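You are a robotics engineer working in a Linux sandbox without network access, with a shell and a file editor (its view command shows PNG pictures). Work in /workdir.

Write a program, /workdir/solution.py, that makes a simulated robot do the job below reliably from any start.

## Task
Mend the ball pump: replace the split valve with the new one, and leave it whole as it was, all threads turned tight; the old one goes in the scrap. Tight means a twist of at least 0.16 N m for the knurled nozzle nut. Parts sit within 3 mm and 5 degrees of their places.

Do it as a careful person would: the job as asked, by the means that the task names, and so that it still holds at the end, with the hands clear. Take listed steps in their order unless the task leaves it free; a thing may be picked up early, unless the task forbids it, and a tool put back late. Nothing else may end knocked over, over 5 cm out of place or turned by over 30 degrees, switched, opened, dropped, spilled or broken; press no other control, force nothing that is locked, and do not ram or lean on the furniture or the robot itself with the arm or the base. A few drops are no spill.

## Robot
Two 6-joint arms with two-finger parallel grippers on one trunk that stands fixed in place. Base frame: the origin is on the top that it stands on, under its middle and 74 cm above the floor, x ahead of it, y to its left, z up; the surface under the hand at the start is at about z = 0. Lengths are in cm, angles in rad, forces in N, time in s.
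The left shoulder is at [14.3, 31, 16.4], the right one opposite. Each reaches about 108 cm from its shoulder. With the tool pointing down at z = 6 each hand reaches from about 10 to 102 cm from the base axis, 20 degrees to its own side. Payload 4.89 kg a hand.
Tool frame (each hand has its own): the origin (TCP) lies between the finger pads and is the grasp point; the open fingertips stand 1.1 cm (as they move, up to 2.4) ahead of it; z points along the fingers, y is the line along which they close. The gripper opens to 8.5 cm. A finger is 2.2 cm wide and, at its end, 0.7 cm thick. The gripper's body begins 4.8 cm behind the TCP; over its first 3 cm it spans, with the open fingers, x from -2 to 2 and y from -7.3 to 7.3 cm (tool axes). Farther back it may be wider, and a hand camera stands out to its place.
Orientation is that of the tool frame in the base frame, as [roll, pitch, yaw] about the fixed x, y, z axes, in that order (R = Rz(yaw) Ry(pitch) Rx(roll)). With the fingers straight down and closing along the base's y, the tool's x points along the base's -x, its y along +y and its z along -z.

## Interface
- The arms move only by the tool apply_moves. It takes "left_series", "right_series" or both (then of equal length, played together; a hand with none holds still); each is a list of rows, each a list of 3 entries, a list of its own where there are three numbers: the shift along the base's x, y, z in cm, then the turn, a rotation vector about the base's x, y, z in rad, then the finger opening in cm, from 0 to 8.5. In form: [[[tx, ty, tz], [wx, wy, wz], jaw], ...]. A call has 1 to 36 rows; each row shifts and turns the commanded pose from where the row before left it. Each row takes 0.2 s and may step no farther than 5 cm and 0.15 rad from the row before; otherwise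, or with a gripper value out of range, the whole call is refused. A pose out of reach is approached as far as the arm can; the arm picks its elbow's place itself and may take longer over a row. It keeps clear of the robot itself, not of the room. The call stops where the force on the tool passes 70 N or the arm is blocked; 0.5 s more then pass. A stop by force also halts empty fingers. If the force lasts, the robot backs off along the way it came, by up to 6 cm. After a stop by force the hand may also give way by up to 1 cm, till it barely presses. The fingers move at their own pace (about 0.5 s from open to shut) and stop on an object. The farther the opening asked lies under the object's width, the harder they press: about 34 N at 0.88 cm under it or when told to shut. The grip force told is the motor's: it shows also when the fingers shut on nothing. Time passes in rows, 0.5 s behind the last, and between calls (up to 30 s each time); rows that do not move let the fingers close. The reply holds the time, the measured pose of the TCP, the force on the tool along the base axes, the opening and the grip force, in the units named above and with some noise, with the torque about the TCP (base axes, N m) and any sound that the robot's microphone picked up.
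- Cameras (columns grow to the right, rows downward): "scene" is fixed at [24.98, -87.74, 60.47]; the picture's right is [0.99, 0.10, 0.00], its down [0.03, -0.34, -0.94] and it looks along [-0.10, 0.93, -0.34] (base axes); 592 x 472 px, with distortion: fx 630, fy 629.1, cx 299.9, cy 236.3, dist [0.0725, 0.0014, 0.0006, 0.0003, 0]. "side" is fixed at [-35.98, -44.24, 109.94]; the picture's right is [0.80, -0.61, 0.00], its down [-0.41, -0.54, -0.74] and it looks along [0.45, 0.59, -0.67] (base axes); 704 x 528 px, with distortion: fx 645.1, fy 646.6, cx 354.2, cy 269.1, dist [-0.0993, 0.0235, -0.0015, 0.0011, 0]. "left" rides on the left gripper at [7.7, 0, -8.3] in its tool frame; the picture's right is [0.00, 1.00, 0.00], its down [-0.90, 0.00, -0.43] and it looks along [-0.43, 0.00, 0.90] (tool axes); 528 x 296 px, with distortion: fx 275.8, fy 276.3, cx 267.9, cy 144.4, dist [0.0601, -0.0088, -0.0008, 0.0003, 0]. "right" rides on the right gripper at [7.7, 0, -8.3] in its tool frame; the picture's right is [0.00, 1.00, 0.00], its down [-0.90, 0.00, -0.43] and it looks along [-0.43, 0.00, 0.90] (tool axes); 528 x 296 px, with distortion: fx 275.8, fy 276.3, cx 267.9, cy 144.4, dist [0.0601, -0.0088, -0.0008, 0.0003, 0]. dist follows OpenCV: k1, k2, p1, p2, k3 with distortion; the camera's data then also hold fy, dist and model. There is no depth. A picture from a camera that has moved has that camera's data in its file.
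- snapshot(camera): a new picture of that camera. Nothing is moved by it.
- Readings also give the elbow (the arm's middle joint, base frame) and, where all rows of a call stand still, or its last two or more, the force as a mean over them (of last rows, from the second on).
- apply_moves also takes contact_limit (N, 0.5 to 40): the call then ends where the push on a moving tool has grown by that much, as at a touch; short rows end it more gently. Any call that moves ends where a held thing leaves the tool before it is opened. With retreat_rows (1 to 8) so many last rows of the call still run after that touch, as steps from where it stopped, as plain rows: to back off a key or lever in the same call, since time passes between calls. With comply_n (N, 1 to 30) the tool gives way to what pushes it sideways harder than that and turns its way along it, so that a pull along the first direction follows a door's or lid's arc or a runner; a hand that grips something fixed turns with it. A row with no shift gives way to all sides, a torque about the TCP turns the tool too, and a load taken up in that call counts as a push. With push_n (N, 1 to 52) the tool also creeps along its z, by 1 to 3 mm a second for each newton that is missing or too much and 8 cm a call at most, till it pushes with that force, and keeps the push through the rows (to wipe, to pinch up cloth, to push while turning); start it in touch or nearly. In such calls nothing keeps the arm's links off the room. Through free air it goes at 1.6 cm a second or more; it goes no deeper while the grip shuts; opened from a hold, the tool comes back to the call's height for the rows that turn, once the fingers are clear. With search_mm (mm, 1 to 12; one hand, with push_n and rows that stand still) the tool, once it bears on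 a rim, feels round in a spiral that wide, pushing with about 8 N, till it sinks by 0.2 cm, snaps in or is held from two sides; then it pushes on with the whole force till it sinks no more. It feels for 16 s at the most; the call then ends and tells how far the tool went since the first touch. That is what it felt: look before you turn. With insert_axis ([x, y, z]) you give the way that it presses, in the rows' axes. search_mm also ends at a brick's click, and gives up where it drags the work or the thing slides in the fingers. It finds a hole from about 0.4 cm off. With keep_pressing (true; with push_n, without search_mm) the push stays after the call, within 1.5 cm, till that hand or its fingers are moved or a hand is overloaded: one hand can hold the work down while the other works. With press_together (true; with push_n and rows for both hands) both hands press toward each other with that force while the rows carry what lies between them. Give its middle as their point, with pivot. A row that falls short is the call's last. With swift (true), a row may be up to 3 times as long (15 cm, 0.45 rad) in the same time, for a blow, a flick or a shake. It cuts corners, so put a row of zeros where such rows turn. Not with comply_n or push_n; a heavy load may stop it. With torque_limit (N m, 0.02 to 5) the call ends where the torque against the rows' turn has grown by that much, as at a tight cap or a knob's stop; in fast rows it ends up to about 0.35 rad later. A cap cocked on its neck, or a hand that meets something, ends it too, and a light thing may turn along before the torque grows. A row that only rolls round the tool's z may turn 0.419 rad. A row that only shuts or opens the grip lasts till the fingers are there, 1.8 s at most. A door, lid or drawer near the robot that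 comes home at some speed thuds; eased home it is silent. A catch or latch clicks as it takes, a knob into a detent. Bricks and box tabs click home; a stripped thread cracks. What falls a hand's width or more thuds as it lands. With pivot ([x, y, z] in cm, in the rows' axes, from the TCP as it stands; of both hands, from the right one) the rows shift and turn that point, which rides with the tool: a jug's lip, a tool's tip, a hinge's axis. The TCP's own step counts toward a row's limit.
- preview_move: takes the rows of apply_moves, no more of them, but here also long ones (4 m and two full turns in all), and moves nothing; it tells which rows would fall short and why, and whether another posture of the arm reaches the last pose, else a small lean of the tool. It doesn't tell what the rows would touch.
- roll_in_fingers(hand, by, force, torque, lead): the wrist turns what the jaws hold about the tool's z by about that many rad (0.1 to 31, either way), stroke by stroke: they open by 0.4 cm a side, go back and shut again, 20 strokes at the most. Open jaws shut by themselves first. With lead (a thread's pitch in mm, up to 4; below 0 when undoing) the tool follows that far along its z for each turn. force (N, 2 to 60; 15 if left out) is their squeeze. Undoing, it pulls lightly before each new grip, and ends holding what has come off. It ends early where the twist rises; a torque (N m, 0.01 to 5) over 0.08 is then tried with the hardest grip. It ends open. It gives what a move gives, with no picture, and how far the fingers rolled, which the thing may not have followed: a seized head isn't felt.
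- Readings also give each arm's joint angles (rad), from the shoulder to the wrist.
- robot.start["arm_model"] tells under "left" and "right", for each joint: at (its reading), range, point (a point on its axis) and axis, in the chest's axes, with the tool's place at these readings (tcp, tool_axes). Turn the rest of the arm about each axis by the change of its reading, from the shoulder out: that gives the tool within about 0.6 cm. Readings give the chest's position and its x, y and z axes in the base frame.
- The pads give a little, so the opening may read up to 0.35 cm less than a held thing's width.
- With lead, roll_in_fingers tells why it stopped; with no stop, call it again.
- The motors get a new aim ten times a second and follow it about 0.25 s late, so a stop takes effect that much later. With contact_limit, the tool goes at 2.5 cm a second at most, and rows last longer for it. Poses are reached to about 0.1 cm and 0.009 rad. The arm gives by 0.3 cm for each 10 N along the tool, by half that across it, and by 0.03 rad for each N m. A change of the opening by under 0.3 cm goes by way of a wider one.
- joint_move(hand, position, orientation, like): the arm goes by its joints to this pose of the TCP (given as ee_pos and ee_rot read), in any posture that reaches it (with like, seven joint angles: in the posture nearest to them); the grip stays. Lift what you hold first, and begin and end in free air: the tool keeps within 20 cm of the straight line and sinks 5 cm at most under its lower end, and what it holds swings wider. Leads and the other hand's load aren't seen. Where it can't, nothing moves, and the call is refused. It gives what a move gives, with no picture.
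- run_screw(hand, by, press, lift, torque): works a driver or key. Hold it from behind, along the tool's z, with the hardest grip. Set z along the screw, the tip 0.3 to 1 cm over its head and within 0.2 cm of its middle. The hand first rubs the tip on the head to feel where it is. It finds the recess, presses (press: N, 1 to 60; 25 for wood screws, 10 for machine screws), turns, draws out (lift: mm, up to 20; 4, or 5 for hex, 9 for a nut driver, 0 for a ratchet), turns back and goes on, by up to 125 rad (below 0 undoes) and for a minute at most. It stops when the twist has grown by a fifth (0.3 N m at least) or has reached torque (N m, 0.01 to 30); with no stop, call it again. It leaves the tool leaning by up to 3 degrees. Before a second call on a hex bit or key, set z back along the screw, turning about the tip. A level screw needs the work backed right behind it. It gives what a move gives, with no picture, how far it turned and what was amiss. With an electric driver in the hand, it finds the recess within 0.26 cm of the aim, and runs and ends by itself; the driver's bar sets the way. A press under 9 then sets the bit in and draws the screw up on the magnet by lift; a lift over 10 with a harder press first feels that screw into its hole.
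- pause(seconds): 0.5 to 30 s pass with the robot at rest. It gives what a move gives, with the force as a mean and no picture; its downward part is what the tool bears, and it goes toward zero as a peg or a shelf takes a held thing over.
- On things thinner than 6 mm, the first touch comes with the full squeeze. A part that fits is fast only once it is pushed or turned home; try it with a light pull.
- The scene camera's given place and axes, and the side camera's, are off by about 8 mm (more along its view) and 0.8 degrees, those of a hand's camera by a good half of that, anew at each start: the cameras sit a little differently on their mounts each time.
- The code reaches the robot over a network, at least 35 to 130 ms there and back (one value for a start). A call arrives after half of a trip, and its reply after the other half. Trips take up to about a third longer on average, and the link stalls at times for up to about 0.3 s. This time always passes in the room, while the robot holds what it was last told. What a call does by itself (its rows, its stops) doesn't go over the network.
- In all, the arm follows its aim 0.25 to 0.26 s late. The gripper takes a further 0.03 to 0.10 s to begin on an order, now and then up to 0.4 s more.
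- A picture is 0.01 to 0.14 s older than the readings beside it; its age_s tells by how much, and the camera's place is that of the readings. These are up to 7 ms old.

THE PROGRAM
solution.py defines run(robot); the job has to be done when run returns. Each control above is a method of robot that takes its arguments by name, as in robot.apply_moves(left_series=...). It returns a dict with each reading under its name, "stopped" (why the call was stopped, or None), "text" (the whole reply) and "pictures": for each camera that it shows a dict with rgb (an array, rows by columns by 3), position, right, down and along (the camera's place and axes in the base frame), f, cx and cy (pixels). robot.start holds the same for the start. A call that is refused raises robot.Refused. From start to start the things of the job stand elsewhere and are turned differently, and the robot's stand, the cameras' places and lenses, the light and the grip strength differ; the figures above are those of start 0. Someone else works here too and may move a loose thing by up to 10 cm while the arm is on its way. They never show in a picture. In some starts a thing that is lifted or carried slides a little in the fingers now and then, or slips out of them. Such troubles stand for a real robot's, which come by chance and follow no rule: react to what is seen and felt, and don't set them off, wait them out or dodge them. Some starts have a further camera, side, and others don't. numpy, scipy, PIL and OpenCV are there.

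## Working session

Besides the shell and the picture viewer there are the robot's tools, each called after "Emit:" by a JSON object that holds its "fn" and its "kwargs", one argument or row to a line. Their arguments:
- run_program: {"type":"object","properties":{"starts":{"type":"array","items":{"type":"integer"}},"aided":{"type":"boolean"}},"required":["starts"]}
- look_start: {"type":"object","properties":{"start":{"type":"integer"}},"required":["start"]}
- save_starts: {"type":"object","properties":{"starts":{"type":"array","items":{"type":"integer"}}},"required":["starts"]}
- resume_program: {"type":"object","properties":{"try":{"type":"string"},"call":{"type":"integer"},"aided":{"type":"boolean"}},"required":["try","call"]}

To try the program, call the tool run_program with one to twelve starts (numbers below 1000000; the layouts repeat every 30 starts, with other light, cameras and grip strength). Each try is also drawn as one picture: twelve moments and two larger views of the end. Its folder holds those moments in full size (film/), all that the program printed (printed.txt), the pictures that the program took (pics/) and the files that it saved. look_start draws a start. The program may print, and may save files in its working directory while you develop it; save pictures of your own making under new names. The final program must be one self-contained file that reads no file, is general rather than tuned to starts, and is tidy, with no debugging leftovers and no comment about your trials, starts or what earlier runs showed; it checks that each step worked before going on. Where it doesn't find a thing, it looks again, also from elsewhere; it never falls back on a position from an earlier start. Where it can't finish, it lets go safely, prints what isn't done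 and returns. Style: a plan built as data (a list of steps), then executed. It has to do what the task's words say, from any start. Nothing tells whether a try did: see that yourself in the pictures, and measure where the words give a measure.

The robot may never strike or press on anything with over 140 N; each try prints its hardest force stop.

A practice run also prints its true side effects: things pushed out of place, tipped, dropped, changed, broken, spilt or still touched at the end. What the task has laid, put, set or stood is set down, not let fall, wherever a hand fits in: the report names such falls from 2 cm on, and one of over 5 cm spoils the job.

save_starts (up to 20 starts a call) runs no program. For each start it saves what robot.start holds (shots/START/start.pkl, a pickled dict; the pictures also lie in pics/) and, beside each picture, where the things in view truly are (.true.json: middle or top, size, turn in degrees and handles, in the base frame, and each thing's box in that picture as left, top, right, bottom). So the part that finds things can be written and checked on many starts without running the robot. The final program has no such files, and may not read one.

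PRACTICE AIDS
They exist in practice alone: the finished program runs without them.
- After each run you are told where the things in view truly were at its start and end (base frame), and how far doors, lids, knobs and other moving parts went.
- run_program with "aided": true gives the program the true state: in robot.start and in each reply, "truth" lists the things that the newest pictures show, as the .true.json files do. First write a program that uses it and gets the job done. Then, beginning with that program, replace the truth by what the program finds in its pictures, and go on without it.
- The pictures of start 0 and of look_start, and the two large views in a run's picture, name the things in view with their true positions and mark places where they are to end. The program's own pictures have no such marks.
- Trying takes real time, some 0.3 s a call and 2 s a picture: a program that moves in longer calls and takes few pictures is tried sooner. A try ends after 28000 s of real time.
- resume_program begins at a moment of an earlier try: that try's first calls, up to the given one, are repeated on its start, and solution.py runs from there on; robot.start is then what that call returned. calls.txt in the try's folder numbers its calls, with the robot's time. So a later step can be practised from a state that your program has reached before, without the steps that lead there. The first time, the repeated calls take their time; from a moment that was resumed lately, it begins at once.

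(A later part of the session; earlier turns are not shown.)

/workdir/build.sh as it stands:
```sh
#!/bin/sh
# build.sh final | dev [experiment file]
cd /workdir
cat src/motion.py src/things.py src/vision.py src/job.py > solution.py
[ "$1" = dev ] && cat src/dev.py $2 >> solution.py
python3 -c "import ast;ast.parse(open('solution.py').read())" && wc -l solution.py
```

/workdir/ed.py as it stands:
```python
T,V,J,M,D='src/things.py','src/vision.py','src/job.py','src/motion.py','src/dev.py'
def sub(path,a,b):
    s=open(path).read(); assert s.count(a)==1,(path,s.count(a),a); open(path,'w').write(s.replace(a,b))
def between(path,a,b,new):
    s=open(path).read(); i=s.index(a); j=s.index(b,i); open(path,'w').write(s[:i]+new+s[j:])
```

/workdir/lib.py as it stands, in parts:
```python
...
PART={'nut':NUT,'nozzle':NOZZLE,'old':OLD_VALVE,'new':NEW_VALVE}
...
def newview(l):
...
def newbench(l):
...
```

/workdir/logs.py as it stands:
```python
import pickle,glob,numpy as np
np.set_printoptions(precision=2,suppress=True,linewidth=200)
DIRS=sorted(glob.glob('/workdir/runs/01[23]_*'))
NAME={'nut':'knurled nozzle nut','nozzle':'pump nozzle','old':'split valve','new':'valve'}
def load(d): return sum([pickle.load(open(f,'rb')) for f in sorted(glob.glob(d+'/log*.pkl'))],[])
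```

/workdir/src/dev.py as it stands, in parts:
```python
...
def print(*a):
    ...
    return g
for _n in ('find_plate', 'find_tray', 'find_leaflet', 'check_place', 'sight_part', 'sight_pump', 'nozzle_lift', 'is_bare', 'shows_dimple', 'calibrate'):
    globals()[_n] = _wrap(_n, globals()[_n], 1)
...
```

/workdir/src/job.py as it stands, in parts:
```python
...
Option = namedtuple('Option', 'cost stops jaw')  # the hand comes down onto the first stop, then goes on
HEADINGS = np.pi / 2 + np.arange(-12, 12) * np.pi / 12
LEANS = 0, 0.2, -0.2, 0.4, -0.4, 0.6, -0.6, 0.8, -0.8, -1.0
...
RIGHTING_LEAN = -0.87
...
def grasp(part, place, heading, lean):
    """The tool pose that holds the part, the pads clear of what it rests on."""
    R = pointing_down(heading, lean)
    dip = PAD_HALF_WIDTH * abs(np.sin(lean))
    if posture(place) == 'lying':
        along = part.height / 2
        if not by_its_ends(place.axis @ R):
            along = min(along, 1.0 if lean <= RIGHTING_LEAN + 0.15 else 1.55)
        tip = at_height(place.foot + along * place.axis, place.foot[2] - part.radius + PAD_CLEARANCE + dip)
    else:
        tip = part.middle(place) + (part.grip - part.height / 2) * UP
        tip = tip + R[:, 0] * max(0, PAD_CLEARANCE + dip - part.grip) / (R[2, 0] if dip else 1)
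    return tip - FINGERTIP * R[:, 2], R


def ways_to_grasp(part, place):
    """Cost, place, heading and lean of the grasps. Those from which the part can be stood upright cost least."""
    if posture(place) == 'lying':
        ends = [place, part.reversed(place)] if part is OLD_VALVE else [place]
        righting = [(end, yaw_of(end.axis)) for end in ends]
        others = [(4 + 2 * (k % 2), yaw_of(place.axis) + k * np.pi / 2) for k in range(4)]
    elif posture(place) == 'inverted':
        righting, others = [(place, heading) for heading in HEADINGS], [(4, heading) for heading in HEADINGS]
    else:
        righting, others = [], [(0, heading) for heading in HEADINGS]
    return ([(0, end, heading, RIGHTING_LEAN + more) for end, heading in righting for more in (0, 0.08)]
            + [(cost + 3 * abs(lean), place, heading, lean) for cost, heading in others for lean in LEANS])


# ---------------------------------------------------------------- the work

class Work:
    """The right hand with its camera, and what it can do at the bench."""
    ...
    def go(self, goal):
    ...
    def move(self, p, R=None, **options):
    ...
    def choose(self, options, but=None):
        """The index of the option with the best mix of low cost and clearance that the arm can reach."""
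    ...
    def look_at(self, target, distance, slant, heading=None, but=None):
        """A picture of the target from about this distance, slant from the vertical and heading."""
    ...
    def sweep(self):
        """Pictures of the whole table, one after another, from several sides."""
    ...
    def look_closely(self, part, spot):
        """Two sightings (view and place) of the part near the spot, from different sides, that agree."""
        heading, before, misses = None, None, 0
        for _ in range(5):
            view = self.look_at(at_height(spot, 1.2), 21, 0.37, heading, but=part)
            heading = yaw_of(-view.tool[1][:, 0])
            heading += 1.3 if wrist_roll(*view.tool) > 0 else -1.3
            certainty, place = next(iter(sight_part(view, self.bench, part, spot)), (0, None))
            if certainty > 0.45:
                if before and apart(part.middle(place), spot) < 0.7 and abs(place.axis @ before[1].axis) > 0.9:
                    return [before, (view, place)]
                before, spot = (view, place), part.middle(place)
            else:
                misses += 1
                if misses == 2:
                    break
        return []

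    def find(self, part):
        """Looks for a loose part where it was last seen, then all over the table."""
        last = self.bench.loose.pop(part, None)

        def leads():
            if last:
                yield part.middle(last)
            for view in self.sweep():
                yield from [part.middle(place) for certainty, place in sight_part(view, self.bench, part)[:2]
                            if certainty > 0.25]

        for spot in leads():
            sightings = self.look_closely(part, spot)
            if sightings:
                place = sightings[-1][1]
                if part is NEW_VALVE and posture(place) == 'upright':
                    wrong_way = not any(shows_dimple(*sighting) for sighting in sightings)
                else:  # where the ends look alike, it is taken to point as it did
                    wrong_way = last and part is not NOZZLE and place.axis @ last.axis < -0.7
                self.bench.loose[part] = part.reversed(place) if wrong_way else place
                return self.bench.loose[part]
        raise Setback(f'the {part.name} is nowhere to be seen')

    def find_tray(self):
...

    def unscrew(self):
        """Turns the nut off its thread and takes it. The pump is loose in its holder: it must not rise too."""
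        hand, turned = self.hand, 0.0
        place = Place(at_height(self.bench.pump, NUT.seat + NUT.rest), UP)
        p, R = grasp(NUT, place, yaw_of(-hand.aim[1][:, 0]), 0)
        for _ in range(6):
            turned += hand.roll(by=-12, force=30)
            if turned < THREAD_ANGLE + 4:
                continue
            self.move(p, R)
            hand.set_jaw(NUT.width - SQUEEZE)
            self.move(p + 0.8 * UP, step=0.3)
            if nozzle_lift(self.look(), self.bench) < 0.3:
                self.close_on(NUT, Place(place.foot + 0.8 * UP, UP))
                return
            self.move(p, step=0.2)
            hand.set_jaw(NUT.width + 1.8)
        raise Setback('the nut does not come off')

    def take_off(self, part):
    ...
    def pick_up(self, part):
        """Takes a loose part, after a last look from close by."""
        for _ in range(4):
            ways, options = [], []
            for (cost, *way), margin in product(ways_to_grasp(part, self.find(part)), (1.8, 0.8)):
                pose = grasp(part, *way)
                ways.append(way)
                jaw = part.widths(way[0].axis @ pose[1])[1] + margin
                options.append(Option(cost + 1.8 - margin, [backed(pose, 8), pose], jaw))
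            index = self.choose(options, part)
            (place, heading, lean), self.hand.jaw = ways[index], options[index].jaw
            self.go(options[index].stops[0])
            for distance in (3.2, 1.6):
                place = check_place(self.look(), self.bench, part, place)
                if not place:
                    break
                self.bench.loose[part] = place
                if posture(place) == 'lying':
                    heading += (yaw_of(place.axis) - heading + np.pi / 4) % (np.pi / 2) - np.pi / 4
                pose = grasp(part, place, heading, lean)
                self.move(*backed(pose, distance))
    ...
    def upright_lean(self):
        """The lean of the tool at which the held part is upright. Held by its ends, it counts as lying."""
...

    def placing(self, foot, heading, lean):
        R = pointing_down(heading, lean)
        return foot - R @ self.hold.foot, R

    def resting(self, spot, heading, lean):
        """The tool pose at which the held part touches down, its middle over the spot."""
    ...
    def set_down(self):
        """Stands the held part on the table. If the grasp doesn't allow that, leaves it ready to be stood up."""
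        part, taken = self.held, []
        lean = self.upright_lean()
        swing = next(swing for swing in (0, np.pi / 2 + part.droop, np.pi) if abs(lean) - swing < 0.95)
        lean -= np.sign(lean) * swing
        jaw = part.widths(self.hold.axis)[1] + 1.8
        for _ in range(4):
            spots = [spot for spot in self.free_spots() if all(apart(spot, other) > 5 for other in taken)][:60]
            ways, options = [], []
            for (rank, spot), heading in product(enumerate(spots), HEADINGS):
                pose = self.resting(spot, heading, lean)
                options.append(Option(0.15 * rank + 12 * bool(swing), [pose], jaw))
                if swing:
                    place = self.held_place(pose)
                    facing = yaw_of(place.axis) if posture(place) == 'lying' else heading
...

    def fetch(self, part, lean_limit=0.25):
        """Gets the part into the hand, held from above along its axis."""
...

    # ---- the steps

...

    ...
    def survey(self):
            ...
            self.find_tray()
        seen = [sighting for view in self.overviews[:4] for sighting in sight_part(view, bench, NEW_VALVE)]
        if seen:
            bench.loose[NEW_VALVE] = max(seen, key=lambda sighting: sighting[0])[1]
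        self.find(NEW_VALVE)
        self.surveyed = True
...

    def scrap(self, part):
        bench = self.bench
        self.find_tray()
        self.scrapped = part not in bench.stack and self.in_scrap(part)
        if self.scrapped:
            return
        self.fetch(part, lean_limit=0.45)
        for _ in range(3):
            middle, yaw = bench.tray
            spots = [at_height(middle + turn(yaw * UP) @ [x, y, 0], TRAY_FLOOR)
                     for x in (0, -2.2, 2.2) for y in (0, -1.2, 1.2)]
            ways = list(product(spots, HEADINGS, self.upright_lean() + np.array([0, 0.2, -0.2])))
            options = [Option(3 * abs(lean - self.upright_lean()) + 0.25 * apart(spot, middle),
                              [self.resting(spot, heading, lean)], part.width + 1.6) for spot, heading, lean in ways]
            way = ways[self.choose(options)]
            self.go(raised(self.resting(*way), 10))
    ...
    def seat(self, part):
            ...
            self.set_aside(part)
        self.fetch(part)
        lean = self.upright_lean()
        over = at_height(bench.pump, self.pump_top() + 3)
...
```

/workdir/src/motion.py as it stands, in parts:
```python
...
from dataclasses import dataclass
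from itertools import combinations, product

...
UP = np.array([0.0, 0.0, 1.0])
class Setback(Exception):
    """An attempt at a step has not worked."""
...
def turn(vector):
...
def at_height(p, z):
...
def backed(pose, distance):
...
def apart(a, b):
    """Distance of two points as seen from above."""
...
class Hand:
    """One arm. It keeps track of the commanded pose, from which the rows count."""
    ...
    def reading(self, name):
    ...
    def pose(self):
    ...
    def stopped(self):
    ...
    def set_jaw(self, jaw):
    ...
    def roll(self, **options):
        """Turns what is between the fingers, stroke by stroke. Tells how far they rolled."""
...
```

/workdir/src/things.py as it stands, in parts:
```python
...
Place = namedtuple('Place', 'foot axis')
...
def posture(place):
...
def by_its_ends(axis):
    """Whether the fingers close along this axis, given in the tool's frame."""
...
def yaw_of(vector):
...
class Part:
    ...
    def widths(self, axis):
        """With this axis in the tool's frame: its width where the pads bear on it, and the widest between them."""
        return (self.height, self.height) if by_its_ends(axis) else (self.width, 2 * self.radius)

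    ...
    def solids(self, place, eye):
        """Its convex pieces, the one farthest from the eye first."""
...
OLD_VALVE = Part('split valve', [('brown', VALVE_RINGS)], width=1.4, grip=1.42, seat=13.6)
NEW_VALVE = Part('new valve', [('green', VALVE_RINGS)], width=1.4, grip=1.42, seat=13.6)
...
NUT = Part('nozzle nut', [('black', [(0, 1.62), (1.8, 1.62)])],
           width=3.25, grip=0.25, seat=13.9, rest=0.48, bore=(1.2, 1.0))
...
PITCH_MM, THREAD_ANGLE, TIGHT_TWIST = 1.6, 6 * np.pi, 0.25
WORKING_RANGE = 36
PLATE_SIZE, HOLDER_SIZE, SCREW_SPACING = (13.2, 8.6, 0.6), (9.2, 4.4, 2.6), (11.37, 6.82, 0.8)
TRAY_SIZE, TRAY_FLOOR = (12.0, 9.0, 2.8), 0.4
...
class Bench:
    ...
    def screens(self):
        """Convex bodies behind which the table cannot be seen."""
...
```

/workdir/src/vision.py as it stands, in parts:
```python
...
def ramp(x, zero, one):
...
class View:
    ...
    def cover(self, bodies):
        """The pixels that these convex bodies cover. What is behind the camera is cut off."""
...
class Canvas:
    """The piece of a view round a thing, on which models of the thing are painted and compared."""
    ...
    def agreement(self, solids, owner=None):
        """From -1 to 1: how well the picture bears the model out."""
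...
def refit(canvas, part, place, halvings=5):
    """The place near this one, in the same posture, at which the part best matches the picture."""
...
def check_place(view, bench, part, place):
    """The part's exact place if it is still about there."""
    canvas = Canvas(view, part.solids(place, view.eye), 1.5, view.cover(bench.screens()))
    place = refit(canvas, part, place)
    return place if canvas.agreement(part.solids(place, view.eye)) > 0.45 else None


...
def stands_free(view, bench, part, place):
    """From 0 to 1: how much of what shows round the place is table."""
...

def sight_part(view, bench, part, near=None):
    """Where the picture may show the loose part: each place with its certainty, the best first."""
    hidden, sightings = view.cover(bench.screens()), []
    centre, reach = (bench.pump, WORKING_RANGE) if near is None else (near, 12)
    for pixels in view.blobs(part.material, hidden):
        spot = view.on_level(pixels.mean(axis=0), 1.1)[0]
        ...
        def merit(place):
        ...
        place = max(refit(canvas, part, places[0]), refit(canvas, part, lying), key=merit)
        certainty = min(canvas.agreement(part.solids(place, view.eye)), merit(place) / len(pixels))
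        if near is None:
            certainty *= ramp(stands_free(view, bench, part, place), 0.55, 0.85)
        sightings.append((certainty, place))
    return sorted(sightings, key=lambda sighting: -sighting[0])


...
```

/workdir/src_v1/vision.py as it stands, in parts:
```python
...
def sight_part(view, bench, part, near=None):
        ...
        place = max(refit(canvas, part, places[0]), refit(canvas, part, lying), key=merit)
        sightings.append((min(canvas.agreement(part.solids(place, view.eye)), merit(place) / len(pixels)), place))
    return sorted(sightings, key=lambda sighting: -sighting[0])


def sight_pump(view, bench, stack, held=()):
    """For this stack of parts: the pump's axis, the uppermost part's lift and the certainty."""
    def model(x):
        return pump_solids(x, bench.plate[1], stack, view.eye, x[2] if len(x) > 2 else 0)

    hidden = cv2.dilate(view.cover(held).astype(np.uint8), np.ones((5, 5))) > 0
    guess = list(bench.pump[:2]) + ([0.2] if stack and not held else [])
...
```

View /workdir/v/a.png

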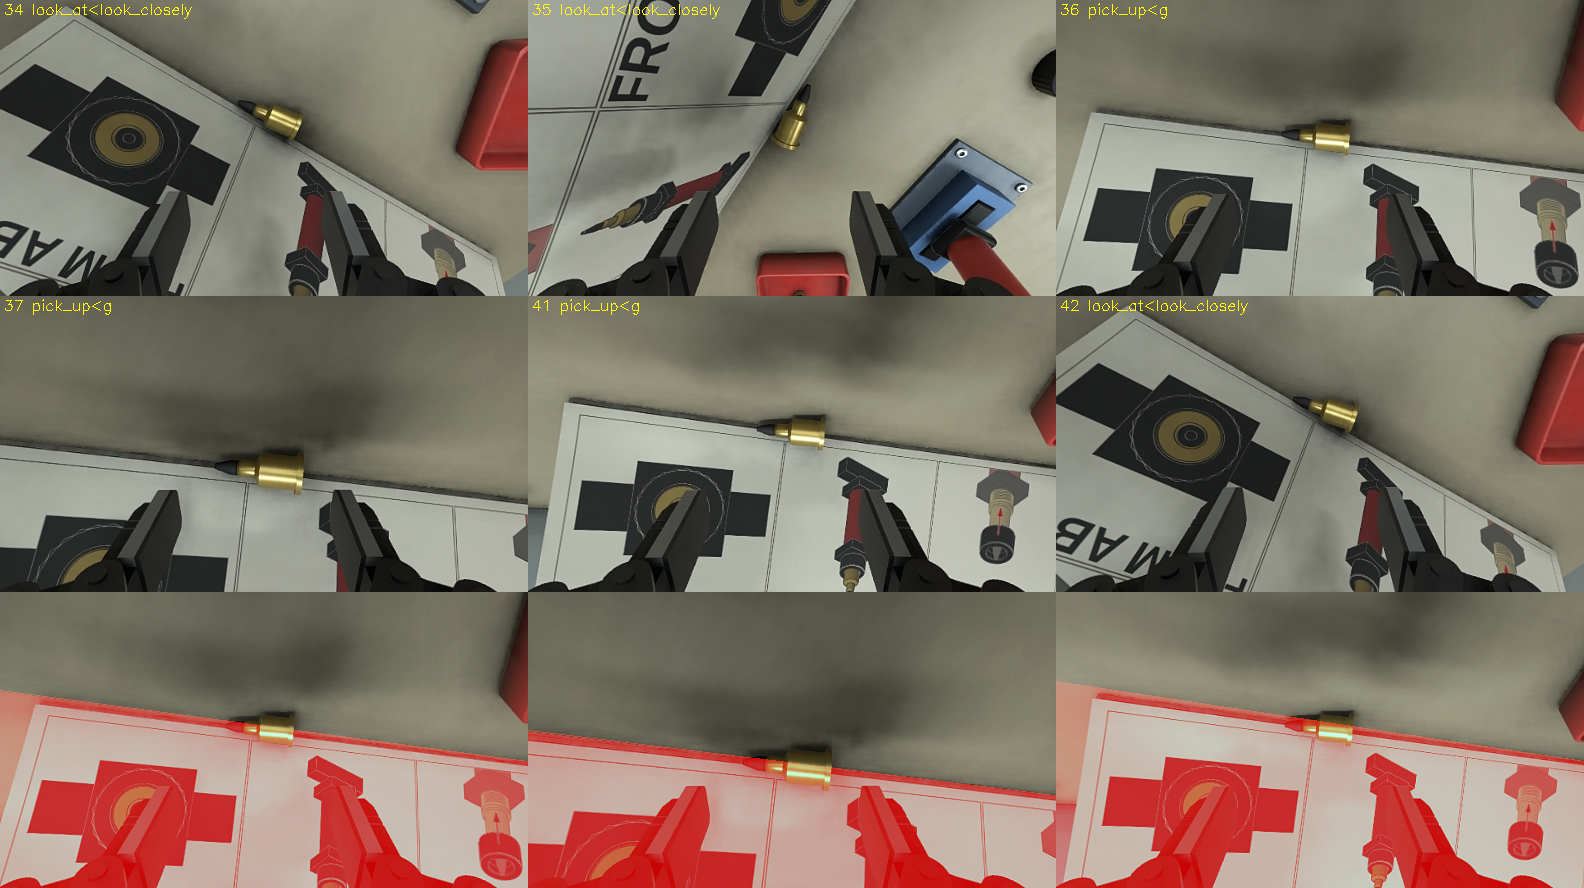

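```bash
cd /workdir && cat > x1.py <<'E'
def experiment(robot):
    h = Hand(robot, 'right'); p, R = h.aim
    def tell(tag):
        r = robot.snapshot(camera='right'); t = {q['name']: q for q in r['truth']}
        print(tag, h.pose[0], h.reading('force'), h.reading('width'), h.stopped[:80], [(n[:12], t[n]['centre'], t[n]['tilt']) for n in ('knurled nozzle nut', 'pump nozzle') if n in t])
    tell('start')
    h.set_jaw(2.25); tell('closed')
    h.move(p + 0.8 * UP, step=0.3); tell('lifted')
    h.move(p, step=0.2); h.set_jaw(5); tell('back')
    print(h.roll(by=2.5, lead=1.6, force=30, torque=0.25)); tell('in')
    print(h.roll(by=-7, force=30)); tell('out')
    h.move(p, R); h.set_jaw(2.25); h.move(p + 0.8 * UP, step=0.3); tell('lifted')
E
./build.sh dev x1.py
```

```text
1654 solution.py
```

Emit:
{"fn": "resume_program", "kwargs": {
  "try": "020_start7",
  "call": 59,
  "aided": true
}}

```text
start 7: the program ran to its end; ended at 265 s after 16 calls; force stops 0; side effects: pump nut is still touched; picture: runs/021_start7/film.png
truly, at the start (base frame, cm): valve middle [15.6, 7.1, 1.2], turned -164.0 degrees; pump nozzle middle [17.0, 20.0, 17.3], turned -90.0 degrees; knurled nozzle nut middle [17.0, 20.0, 14.8], turned -90.0 degrees; scrap top [22.1, 40.8, 0.4], turned -101.0 degrees; leaflet middle [41.2, 19.4, 13.3], turned -92.0 degrees; insulating tape middle [53.0, -12.0, 1.0], turned -90.0 degrees
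truly, at the end (base frame, cm): valve middle [15.6, 7.1, 1.2], turned -164.0 degrees; pump nozzle middle [16.9, 20.0, 17.3], turned -88.0 degrees; knurled nozzle nut middle [16.9, 20.0, 16.1], turned 106.0 degrees; scrap top [22.1, 40.8, 0.4], turned -101.0 degrees; pump body middle [17.0, 20.0, 7.9], turned -90.0 degrees; leaflet middle [41.2, 19.4, 13.3], turned -92.0 degrees; scrap tray middle [22.1, 40.8, 1.4], turned -101.0 degrees
start [16.92 20.06 16.94] [ 0.1 -0.4 -0.3] 5.02  [('knurled nozz', [17.0, 20.0, 15.3], 0), ('pump nozzle', [17.0, 20.0, 17.3], 0)]
closed [16.93 20.05 16.96] [ 0.6 -0.4  0.8] 3.33  [('knurled nozz', [16.9, 20.0, 15.3], 0), ('pump nozzle', [16.8, 20.0, 17.3], 0)]
lifted [16.97 20.1  17.63] [ 0.5 -0.7 -1.5] 3.33  [('knurled nozz', [17.0, 20.1, 15.9], 0), ('pump nozzle', [16.9, 20.1, 17.9], 0)]
back [16.92 20.04 16.97] [1.1 1.1 0.3] 5.05  [('knurled nozz', [17.0, 20.0, 15.3], 0), ('pump nozzle', [16.9, 20.0, 17.3], 0)]
2.496
in [16.9  20.03 16.93] [ 0.4  0.4 -0.8] 5.05  [('knurled nozz', [17.0, 20.0, 15.2], 0), ('pump nozzle', [17.0, 20.0, 17.3], 0)]
6.999
out [17.1  20.05 17.02] [0.3 0.5 0.5] 5.05  [('knurled nozz', [17.0, 20.1, 15.3], 0), ('pump nozzle', [17.0, 20.0, 17.3], 0)]
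lifted [16.89 20.04 17.73] [ 0.2  0.3 -0.5] 3.26  [('knurled nozz', [16.9, 20.0, 16.1], 1), ('pump nozzle', [16.9, 20.0, 17.3], 0)]
```

```bash
cd /workdir && cat > e13.py <<'E'
from ed import *
# thread start
between(J,"    def unscrew(self):","            if turned < THREAD_ANGLE + 4:",'''    def unscrew(self):
        """Turns the nut off its thread and takes it. The pump is loose in its holder: it must not rise too."""
        hand, turned = self.hand, 0.0
        place = Place(at_height(self.bench.pump, NUT.seat + NUT.rest), UP)
        p, R = grasp(NUT, place, yaw_of(-hand.aim[1][:, 0]), 0)
        caught = self.bench.lift > NUT.rest / 3
        for _ in range(6):
            if caught:  # on the very start of the thread, it has to go in a little before it turns back
                hand.roll(by=2.5, lead=PITCH_MM, force=30, torque=TIGHT_TWIST)
            turned += hand.roll(by=-12, force=30)
            caught = bool(hand.stopped)
''')
sub(J,"            if turned < THREAD_ANGLE + 4:","            if caught or turned < THREAD_ANGLE + 4:")
sub(J,'''            hand.set_jaw(NUT.width + 1.8)
        raise''','''            hand.set_jaw(NUT.width + 1.8)
            caught = True
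        raise''')
# widths
sub(T,'''        """With this axis in the tool's frame: its width where the pads bear on it, and the widest between them."""
        return (self.height, self.height) if by_its_ends(axis) else (self.width, 2 * self.radius)''','''        """The least and the most that it measures between the pads, with this axis in the tool's frame."""
        return (min(self.width, self.height), self.height) if by_its_ends(axis) else (self.width, 2 * self.radius)''')
sub(T,"WORKING_RANGE = 36","WORKING_RANGE, ROLLING_RANGE = 36, 60")
# mask
sub(V,'''    canvas = Canvas(view, part.solids(place, view.eye), 1.5, view.cover(bench.screens()))
    place = refit(canvas, part, place)
    return place if canvas.agreement(part.solids(place, view.eye)) > 0.45 else None
''','''    canvases = [Canvas(view, part.solids(place, view.eye), 1.5, view.cover(bodies)) for bodies in (bench.screens(), [])]
    place = refit(canvases[0], part, place)
    return place if any(canvas.agreement(part.solids(place, view.eye)) > 0.45 for canvas in canvases) else None
''')
# search
sub(V,'''def sight_part(view, bench, part, near=None):
    """Where the picture may show the loose part: each place with its certainty, the best first."""
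    hidden, sightings = view.cover(bench.screens()), []
    centre, reach = (bench.pump, WORKING_RANGE) if near is None else (near, 12)
''','''def sight_part(view, bench, part, centre, reach):
    """Where the picture may show the loose part, within reach of the centre: each place with its certainty."""
    hidden, sightings = view.cover(bench.screens()), []
''')
sub(V,'''        certainty = min(canvas.agreement(part.solids(place, view.eye)), merit(place) / len(pixels))
        if near is None:
            certainty *= ramp(stands_free(view, bench, part, place), 0.55, 0.85)
        sightings.append((certainty, place))
    return sorted(sightings, key=lambda sighting: -sighting[0])
''','''        sightings.append((min(canvas.agreement(part.solids(place, view.eye)), merit(place) / len(pixels)), place))
    return sightings


def leads_in(views, bench, part, reach):
    """The places round the pump at which these distant views may show the part, the likeliest first."""
    leads = [(certainty * ramp(stands_free(view, bench, part, place), 0.55, 0.85), place)
             for view in views for certainty, place in sight_part(view, bench, part, bench.pump, reach)]
    return [place for certainty, place in sorted(leads, key=lambda lead: -lead[0]) if certainty > 0.25]
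''')
sub(J,'''            view = self.look_at(at_height(spot, 1.2), 21, 0.37, heading, but=part)
''','''            try:
                view = self.look_at(at_height(spot, 1.2), 21, 0.37, heading, but=part)
            except Setback:
                break
''')
sub(J,"certainty, place = next(iter(sight_part(view, self.bench, part, spot)), (0, None))","certainty, place = max(sight_part(view, self.bench, part, spot, 12), key=lambda s: s[0], default=(0, None))")
between(J,'''        """Looks for a loose part where''',"            if sightings:",'''        """Looks for a loose part where it was last seen, then round the pump, then wherever it may have rolled."""
        last, views, tried = self.bench.loose.pop(part, None), [], []

        def leads():
            for view in self.sweep():
                views.append(view)
                yield from leads_in([view], self.bench, part, WORKING_RANGE)[:2]
            yield from leads_in(views, self.bench, part, ROLLING_RANGE)[:12]

        for lead in chain([last] if last else [], leads()):
            spot = part.middle(lead)
            if any(apart(spot, other) < 2 for other in tried):
                continue
            if lead is not last:
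                tried.append(spot)
            sightings = self.look_closely(part, spot)
''')
sub(M,"from itertools import combinations, product","from itertools import chain, combinations, product")
sub(J,'''        seen = [sighting for view in self.overviews[:4] for sighting in sight_part(view, bench, NEW_VALVE)]
        if seen:
            bench.loose[NEW_VALVE] = max(seen, key=lambda sighting: sighting[0])[1]
''','''        for place in leads_in(self.overviews[:4], bench, NEW_VALVE, WORKING_RANGE)[:1]:
            bench.loose[NEW_VALVE] = place
''')
# the old valve needs no righting
between(J,"    if posture(place) == 'lying':\n        ends =","\n\n# ---------------------------------------------------------------- the work",'''    if posture(place) == 'lying':
        righting = [yaw_of(place.axis)]
        others = [(4 + 2 * (k % 2), yaw_of(place.axis) + k * np.pi / 2) for k in range(4)]
    else:
        righting = HEADINGS if posture(place) == 'inverted' else []
        others = [(4 * (posture(place) == 'inverted'), heading) for heading in HEADINGS]
    ways = [(cost + 3 * abs(lean), heading, lean) for cost, heading in others for lean in LEANS]
    if part is not OLD_VALVE:
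        ways += [(0, heading, RIGHTING_LEAN + more) for heading in righting for more in (0, 0.08)]
    return ways
''')
sub(J,'"""Cost, place, heading and lean of the grasps.','"""Cost, heading and lean of the grasps.')
between(J,"            ways, options = [], []\n            for (cost, *way), margin","            self.go(options[index].stops[0])\n            for distance",'''            place, ways, options = self.find(part), [], []
            for (cost, *way), margin in product(ways_to_grasp(part, place), (1.8, 0.8)):
                pose = grasp(part, place, *way)
                jaw = part.widths(place.axis @ pose[1])[1] + margin
                ways.append(way)
                options.append(Option(cost + 1.8 - margin, [backed(pose, 8), pose], jaw))
            index = self.choose(options, part)
            (heading, lean), self.hand.jaw = ways[index], options[index].jaw
''')
sub(J,'''    def placing(self, foot''','''    def resting_lean(self):
        """The lean at which the held part comes to rest squarely, and how far from upright it is then."""
        lean = self.upright_lean()
        swing = next(swing for swing in (0, np.pi / 2 + self.held.droop, np.pi) if abs(lean) - swing < 0.95)
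        return lean - np.sign(lean) * swing, swing

    def placing(self, foot''')
sub(J,'''        lean = self.upright_lean()
        swing = next(swing for swing in (0, np.pi / 2 + part.droop, np.pi) if abs(lean) - swing < 0.95)
        lean -= np.sign(lean) * swing
''','''        lean, swing = self.resting_lean()
''')
between(J,"    def fetch(self","    # ---- the steps",'''    def take(self, part):
        if part in self.bench.stack:
            self.take_off(part)
        else:
            self.pick_up(part)

    def take_upright(self, part):
        """Gets the part into the hand, held from above along its axis."""
        for _ in range(8):
            self.take(part)
            if abs(self.upright_lean()) < 0.25:
                return
            self.set_down()
        raise Setback(f'the {part.name} cannot be stood upright')

''')
sub(J,"        self.fetch(part)\n","        self.take_upright(part)\n")
between(J,"    def scrap(self, part):","            way = ways[self.choose(options)]",'''    def scrap(self, part):
        bench = self.bench
        self.find_tray()
        self.take(part)
        square = self.resting_lean()[0]
        for _ in range(3):
            middle, yaw = bench.tray
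            spots = [at_height(middle + turn(yaw * UP) @ [x, y, 0], TRAY_FLOOR)
                     for x in (0, -2.2, 2.2) for y in (0, -1.2, 1.2)]
            ways = list(product(spots, HEADINGS, square + np.array([0, 0.2, -0.2])))
            options = [Option(3 * abs(lean - square) + 0.25 * apart(spot, middle), [self.resting(spot, heading, lean)],
                              part.widths(self.hold.axis)[1] + 1.6) for spot, heading, lean in ways]
''')
sub(D,"'check_place', 'sight_part',","'check_place', 'sight_part', 'leads_in',")
E
python3 e13.py; cat > t17.py <<'E'
from lib import *
for s,key in ((5,'nozzle'),(14,'nut'),(1,'nut'),(9,'nozzle')):
    L=load(f'runs/020_start{s}'); idx=[i for i,l in enumerate(L) if 'sweep' in l['tag']]
    idx=idx[-10:] if s!=9 else idx; views=[newview(L[i]) for i in idx]; b=newbench(L[idx[-1]])
    print(s,key,[t['centre'] for l in L[idx[0]:] for t in l['truth'] if t['name']==NAME[key]][-1:],len(idx))
    for k,p in PART.items():
        t=time.time(); print('  ',k,[p.middle(q)[:2].round().astype(int).tolist() for q in leads_in(views,b,p,60)],'%.0fs'%(time.time()-t))
E
python3 t17.py
```

```text
5 nozzle [[15.0, -19.4, 2.5]] 10
   nut [[19, 6], [19, 6], [19, 6], [19, 6], [19, 6], [19, 6], [19, 6], [36, -19], [19, 6], [19, 6], [-8, 42], [18, 51]] 16s
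   nozzle [[15, -19], [15, -19], [16, -20]] 9s
   old [] 1s
   new [[25, 29], [25, 28], [25, 28], [25, 28], [25, 28], [25, 28]] 1s
14 nut [[8.5, -16.8, 0.9]] 10
   nut [[8, -17], [9, -17], [35, -19]] 11s
   nozzle [] 7s
   old [] 1s
   new [[10, 10], [10, 10], [9, 11], [9, 10], [10, 10], [10, 10], [9, 9]] 1s
1 nut [[-6.0, -38.8, 0.9]] 10
   nut [[35, -18], [-8, 43]] 11s
   nozzle [] 4s
   old [[4, 25], [4, 25], [-8, 35], [4, 25]] 2s
   new [] 0s
9 nozzle [[33.9, 17.7, 0.9]] 3
   nut [[19, 6], [19, 6], [19, 6]] 5s
   nozzle [[34, 18]] 3s
   old [] 1s
   new [[28, 23], [28, 23], [28, 23]] 1s
```

```bash
cd /workdir && ls && cat build.sh && wc -l src/*.py && cat drop.py
```

```text
ba.py
build.sh
cols.pkl
cols.py
crop.py
drop.py
e1.py
e10.py
e11.py
e12.py
e13.py
e2.py
e3.py
e4.py
e5.py
e6.py
e7.py
e8.py
e9.py
ed.py
flip.py
geo.py
lib.py
lib0.py
logs.py
mont.py
pics
prof.py
ref.pkl
ref.py
ref2.pkl
ref2.py
runs
shots
show.py
solution.py
src
src_v1
start0
t.py
t1.py
t10.py
t11.py
t12.py
t13.py
t14.py
t15.py
t16.py
t17.py
t2.py
t3.py
t4.py
t5.py
t6.py
t7.py
t8.py
t9.py
tab.py
v
valve_views.pkl
x1.py
#!/bin/sh
# build.sh final | dev [experiment file]
cd /workdir
cat src/motion.py src/things.py src/vision.py src/job.py > solution.py
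[ "$1" = dev ] && cat src/dev.py $2 >> solution.py
python3 -c "import ast;ast.parse(open('solution.py').read())" && wc -l solution.py
  147 src/collect.py
   67 src/dev.py
  698 src/job.py
  273 src/motion.py
  213 src/things.py
  410 src/vision.py
 1808 total
_go = Work.go; _dropped = []; _rng = []
def _dropping_go(self, goal):
    if not _rng: _rng.append(np.random.default_rng(int(self.robot.start['pictures']['right']['rgb'].sum()) + DROP_SEED))
    rng = _rng[0]
    if self.held and self.held not in _dropped and len(_dropped) < 2 and rng.random() < DROP_P[self.held.name]:
        _dropped.append(self.held); poses = [self.hand.aim] + self.route(goal)[:36]
        k = int(rng.integers(1, len(poses) - 1)); rows = as_rows(poses[:k + 4], self.hand.jaw)
        for r in rows[k:]: r[2] = self.held.width + 2
        note('DROP', self.held.name, poses[k][0]); self.hand.reply = self.robot.apply_moves(right_series=rows); self.hand.aim = self.hand.pose
        self.hand.set_jaw(self.hand.jaw); self.confirm(); part, self.held = self.held, None
        raise Setback('test drop')
    _go(self, goal)
Work.go = _dropping_go
DROP_SEED = 1; DROP_P = {'nozzle nut': 0.35, 'nozzle': 0.4, 'split valve': 0.25, 'new valve': 0.5}
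```

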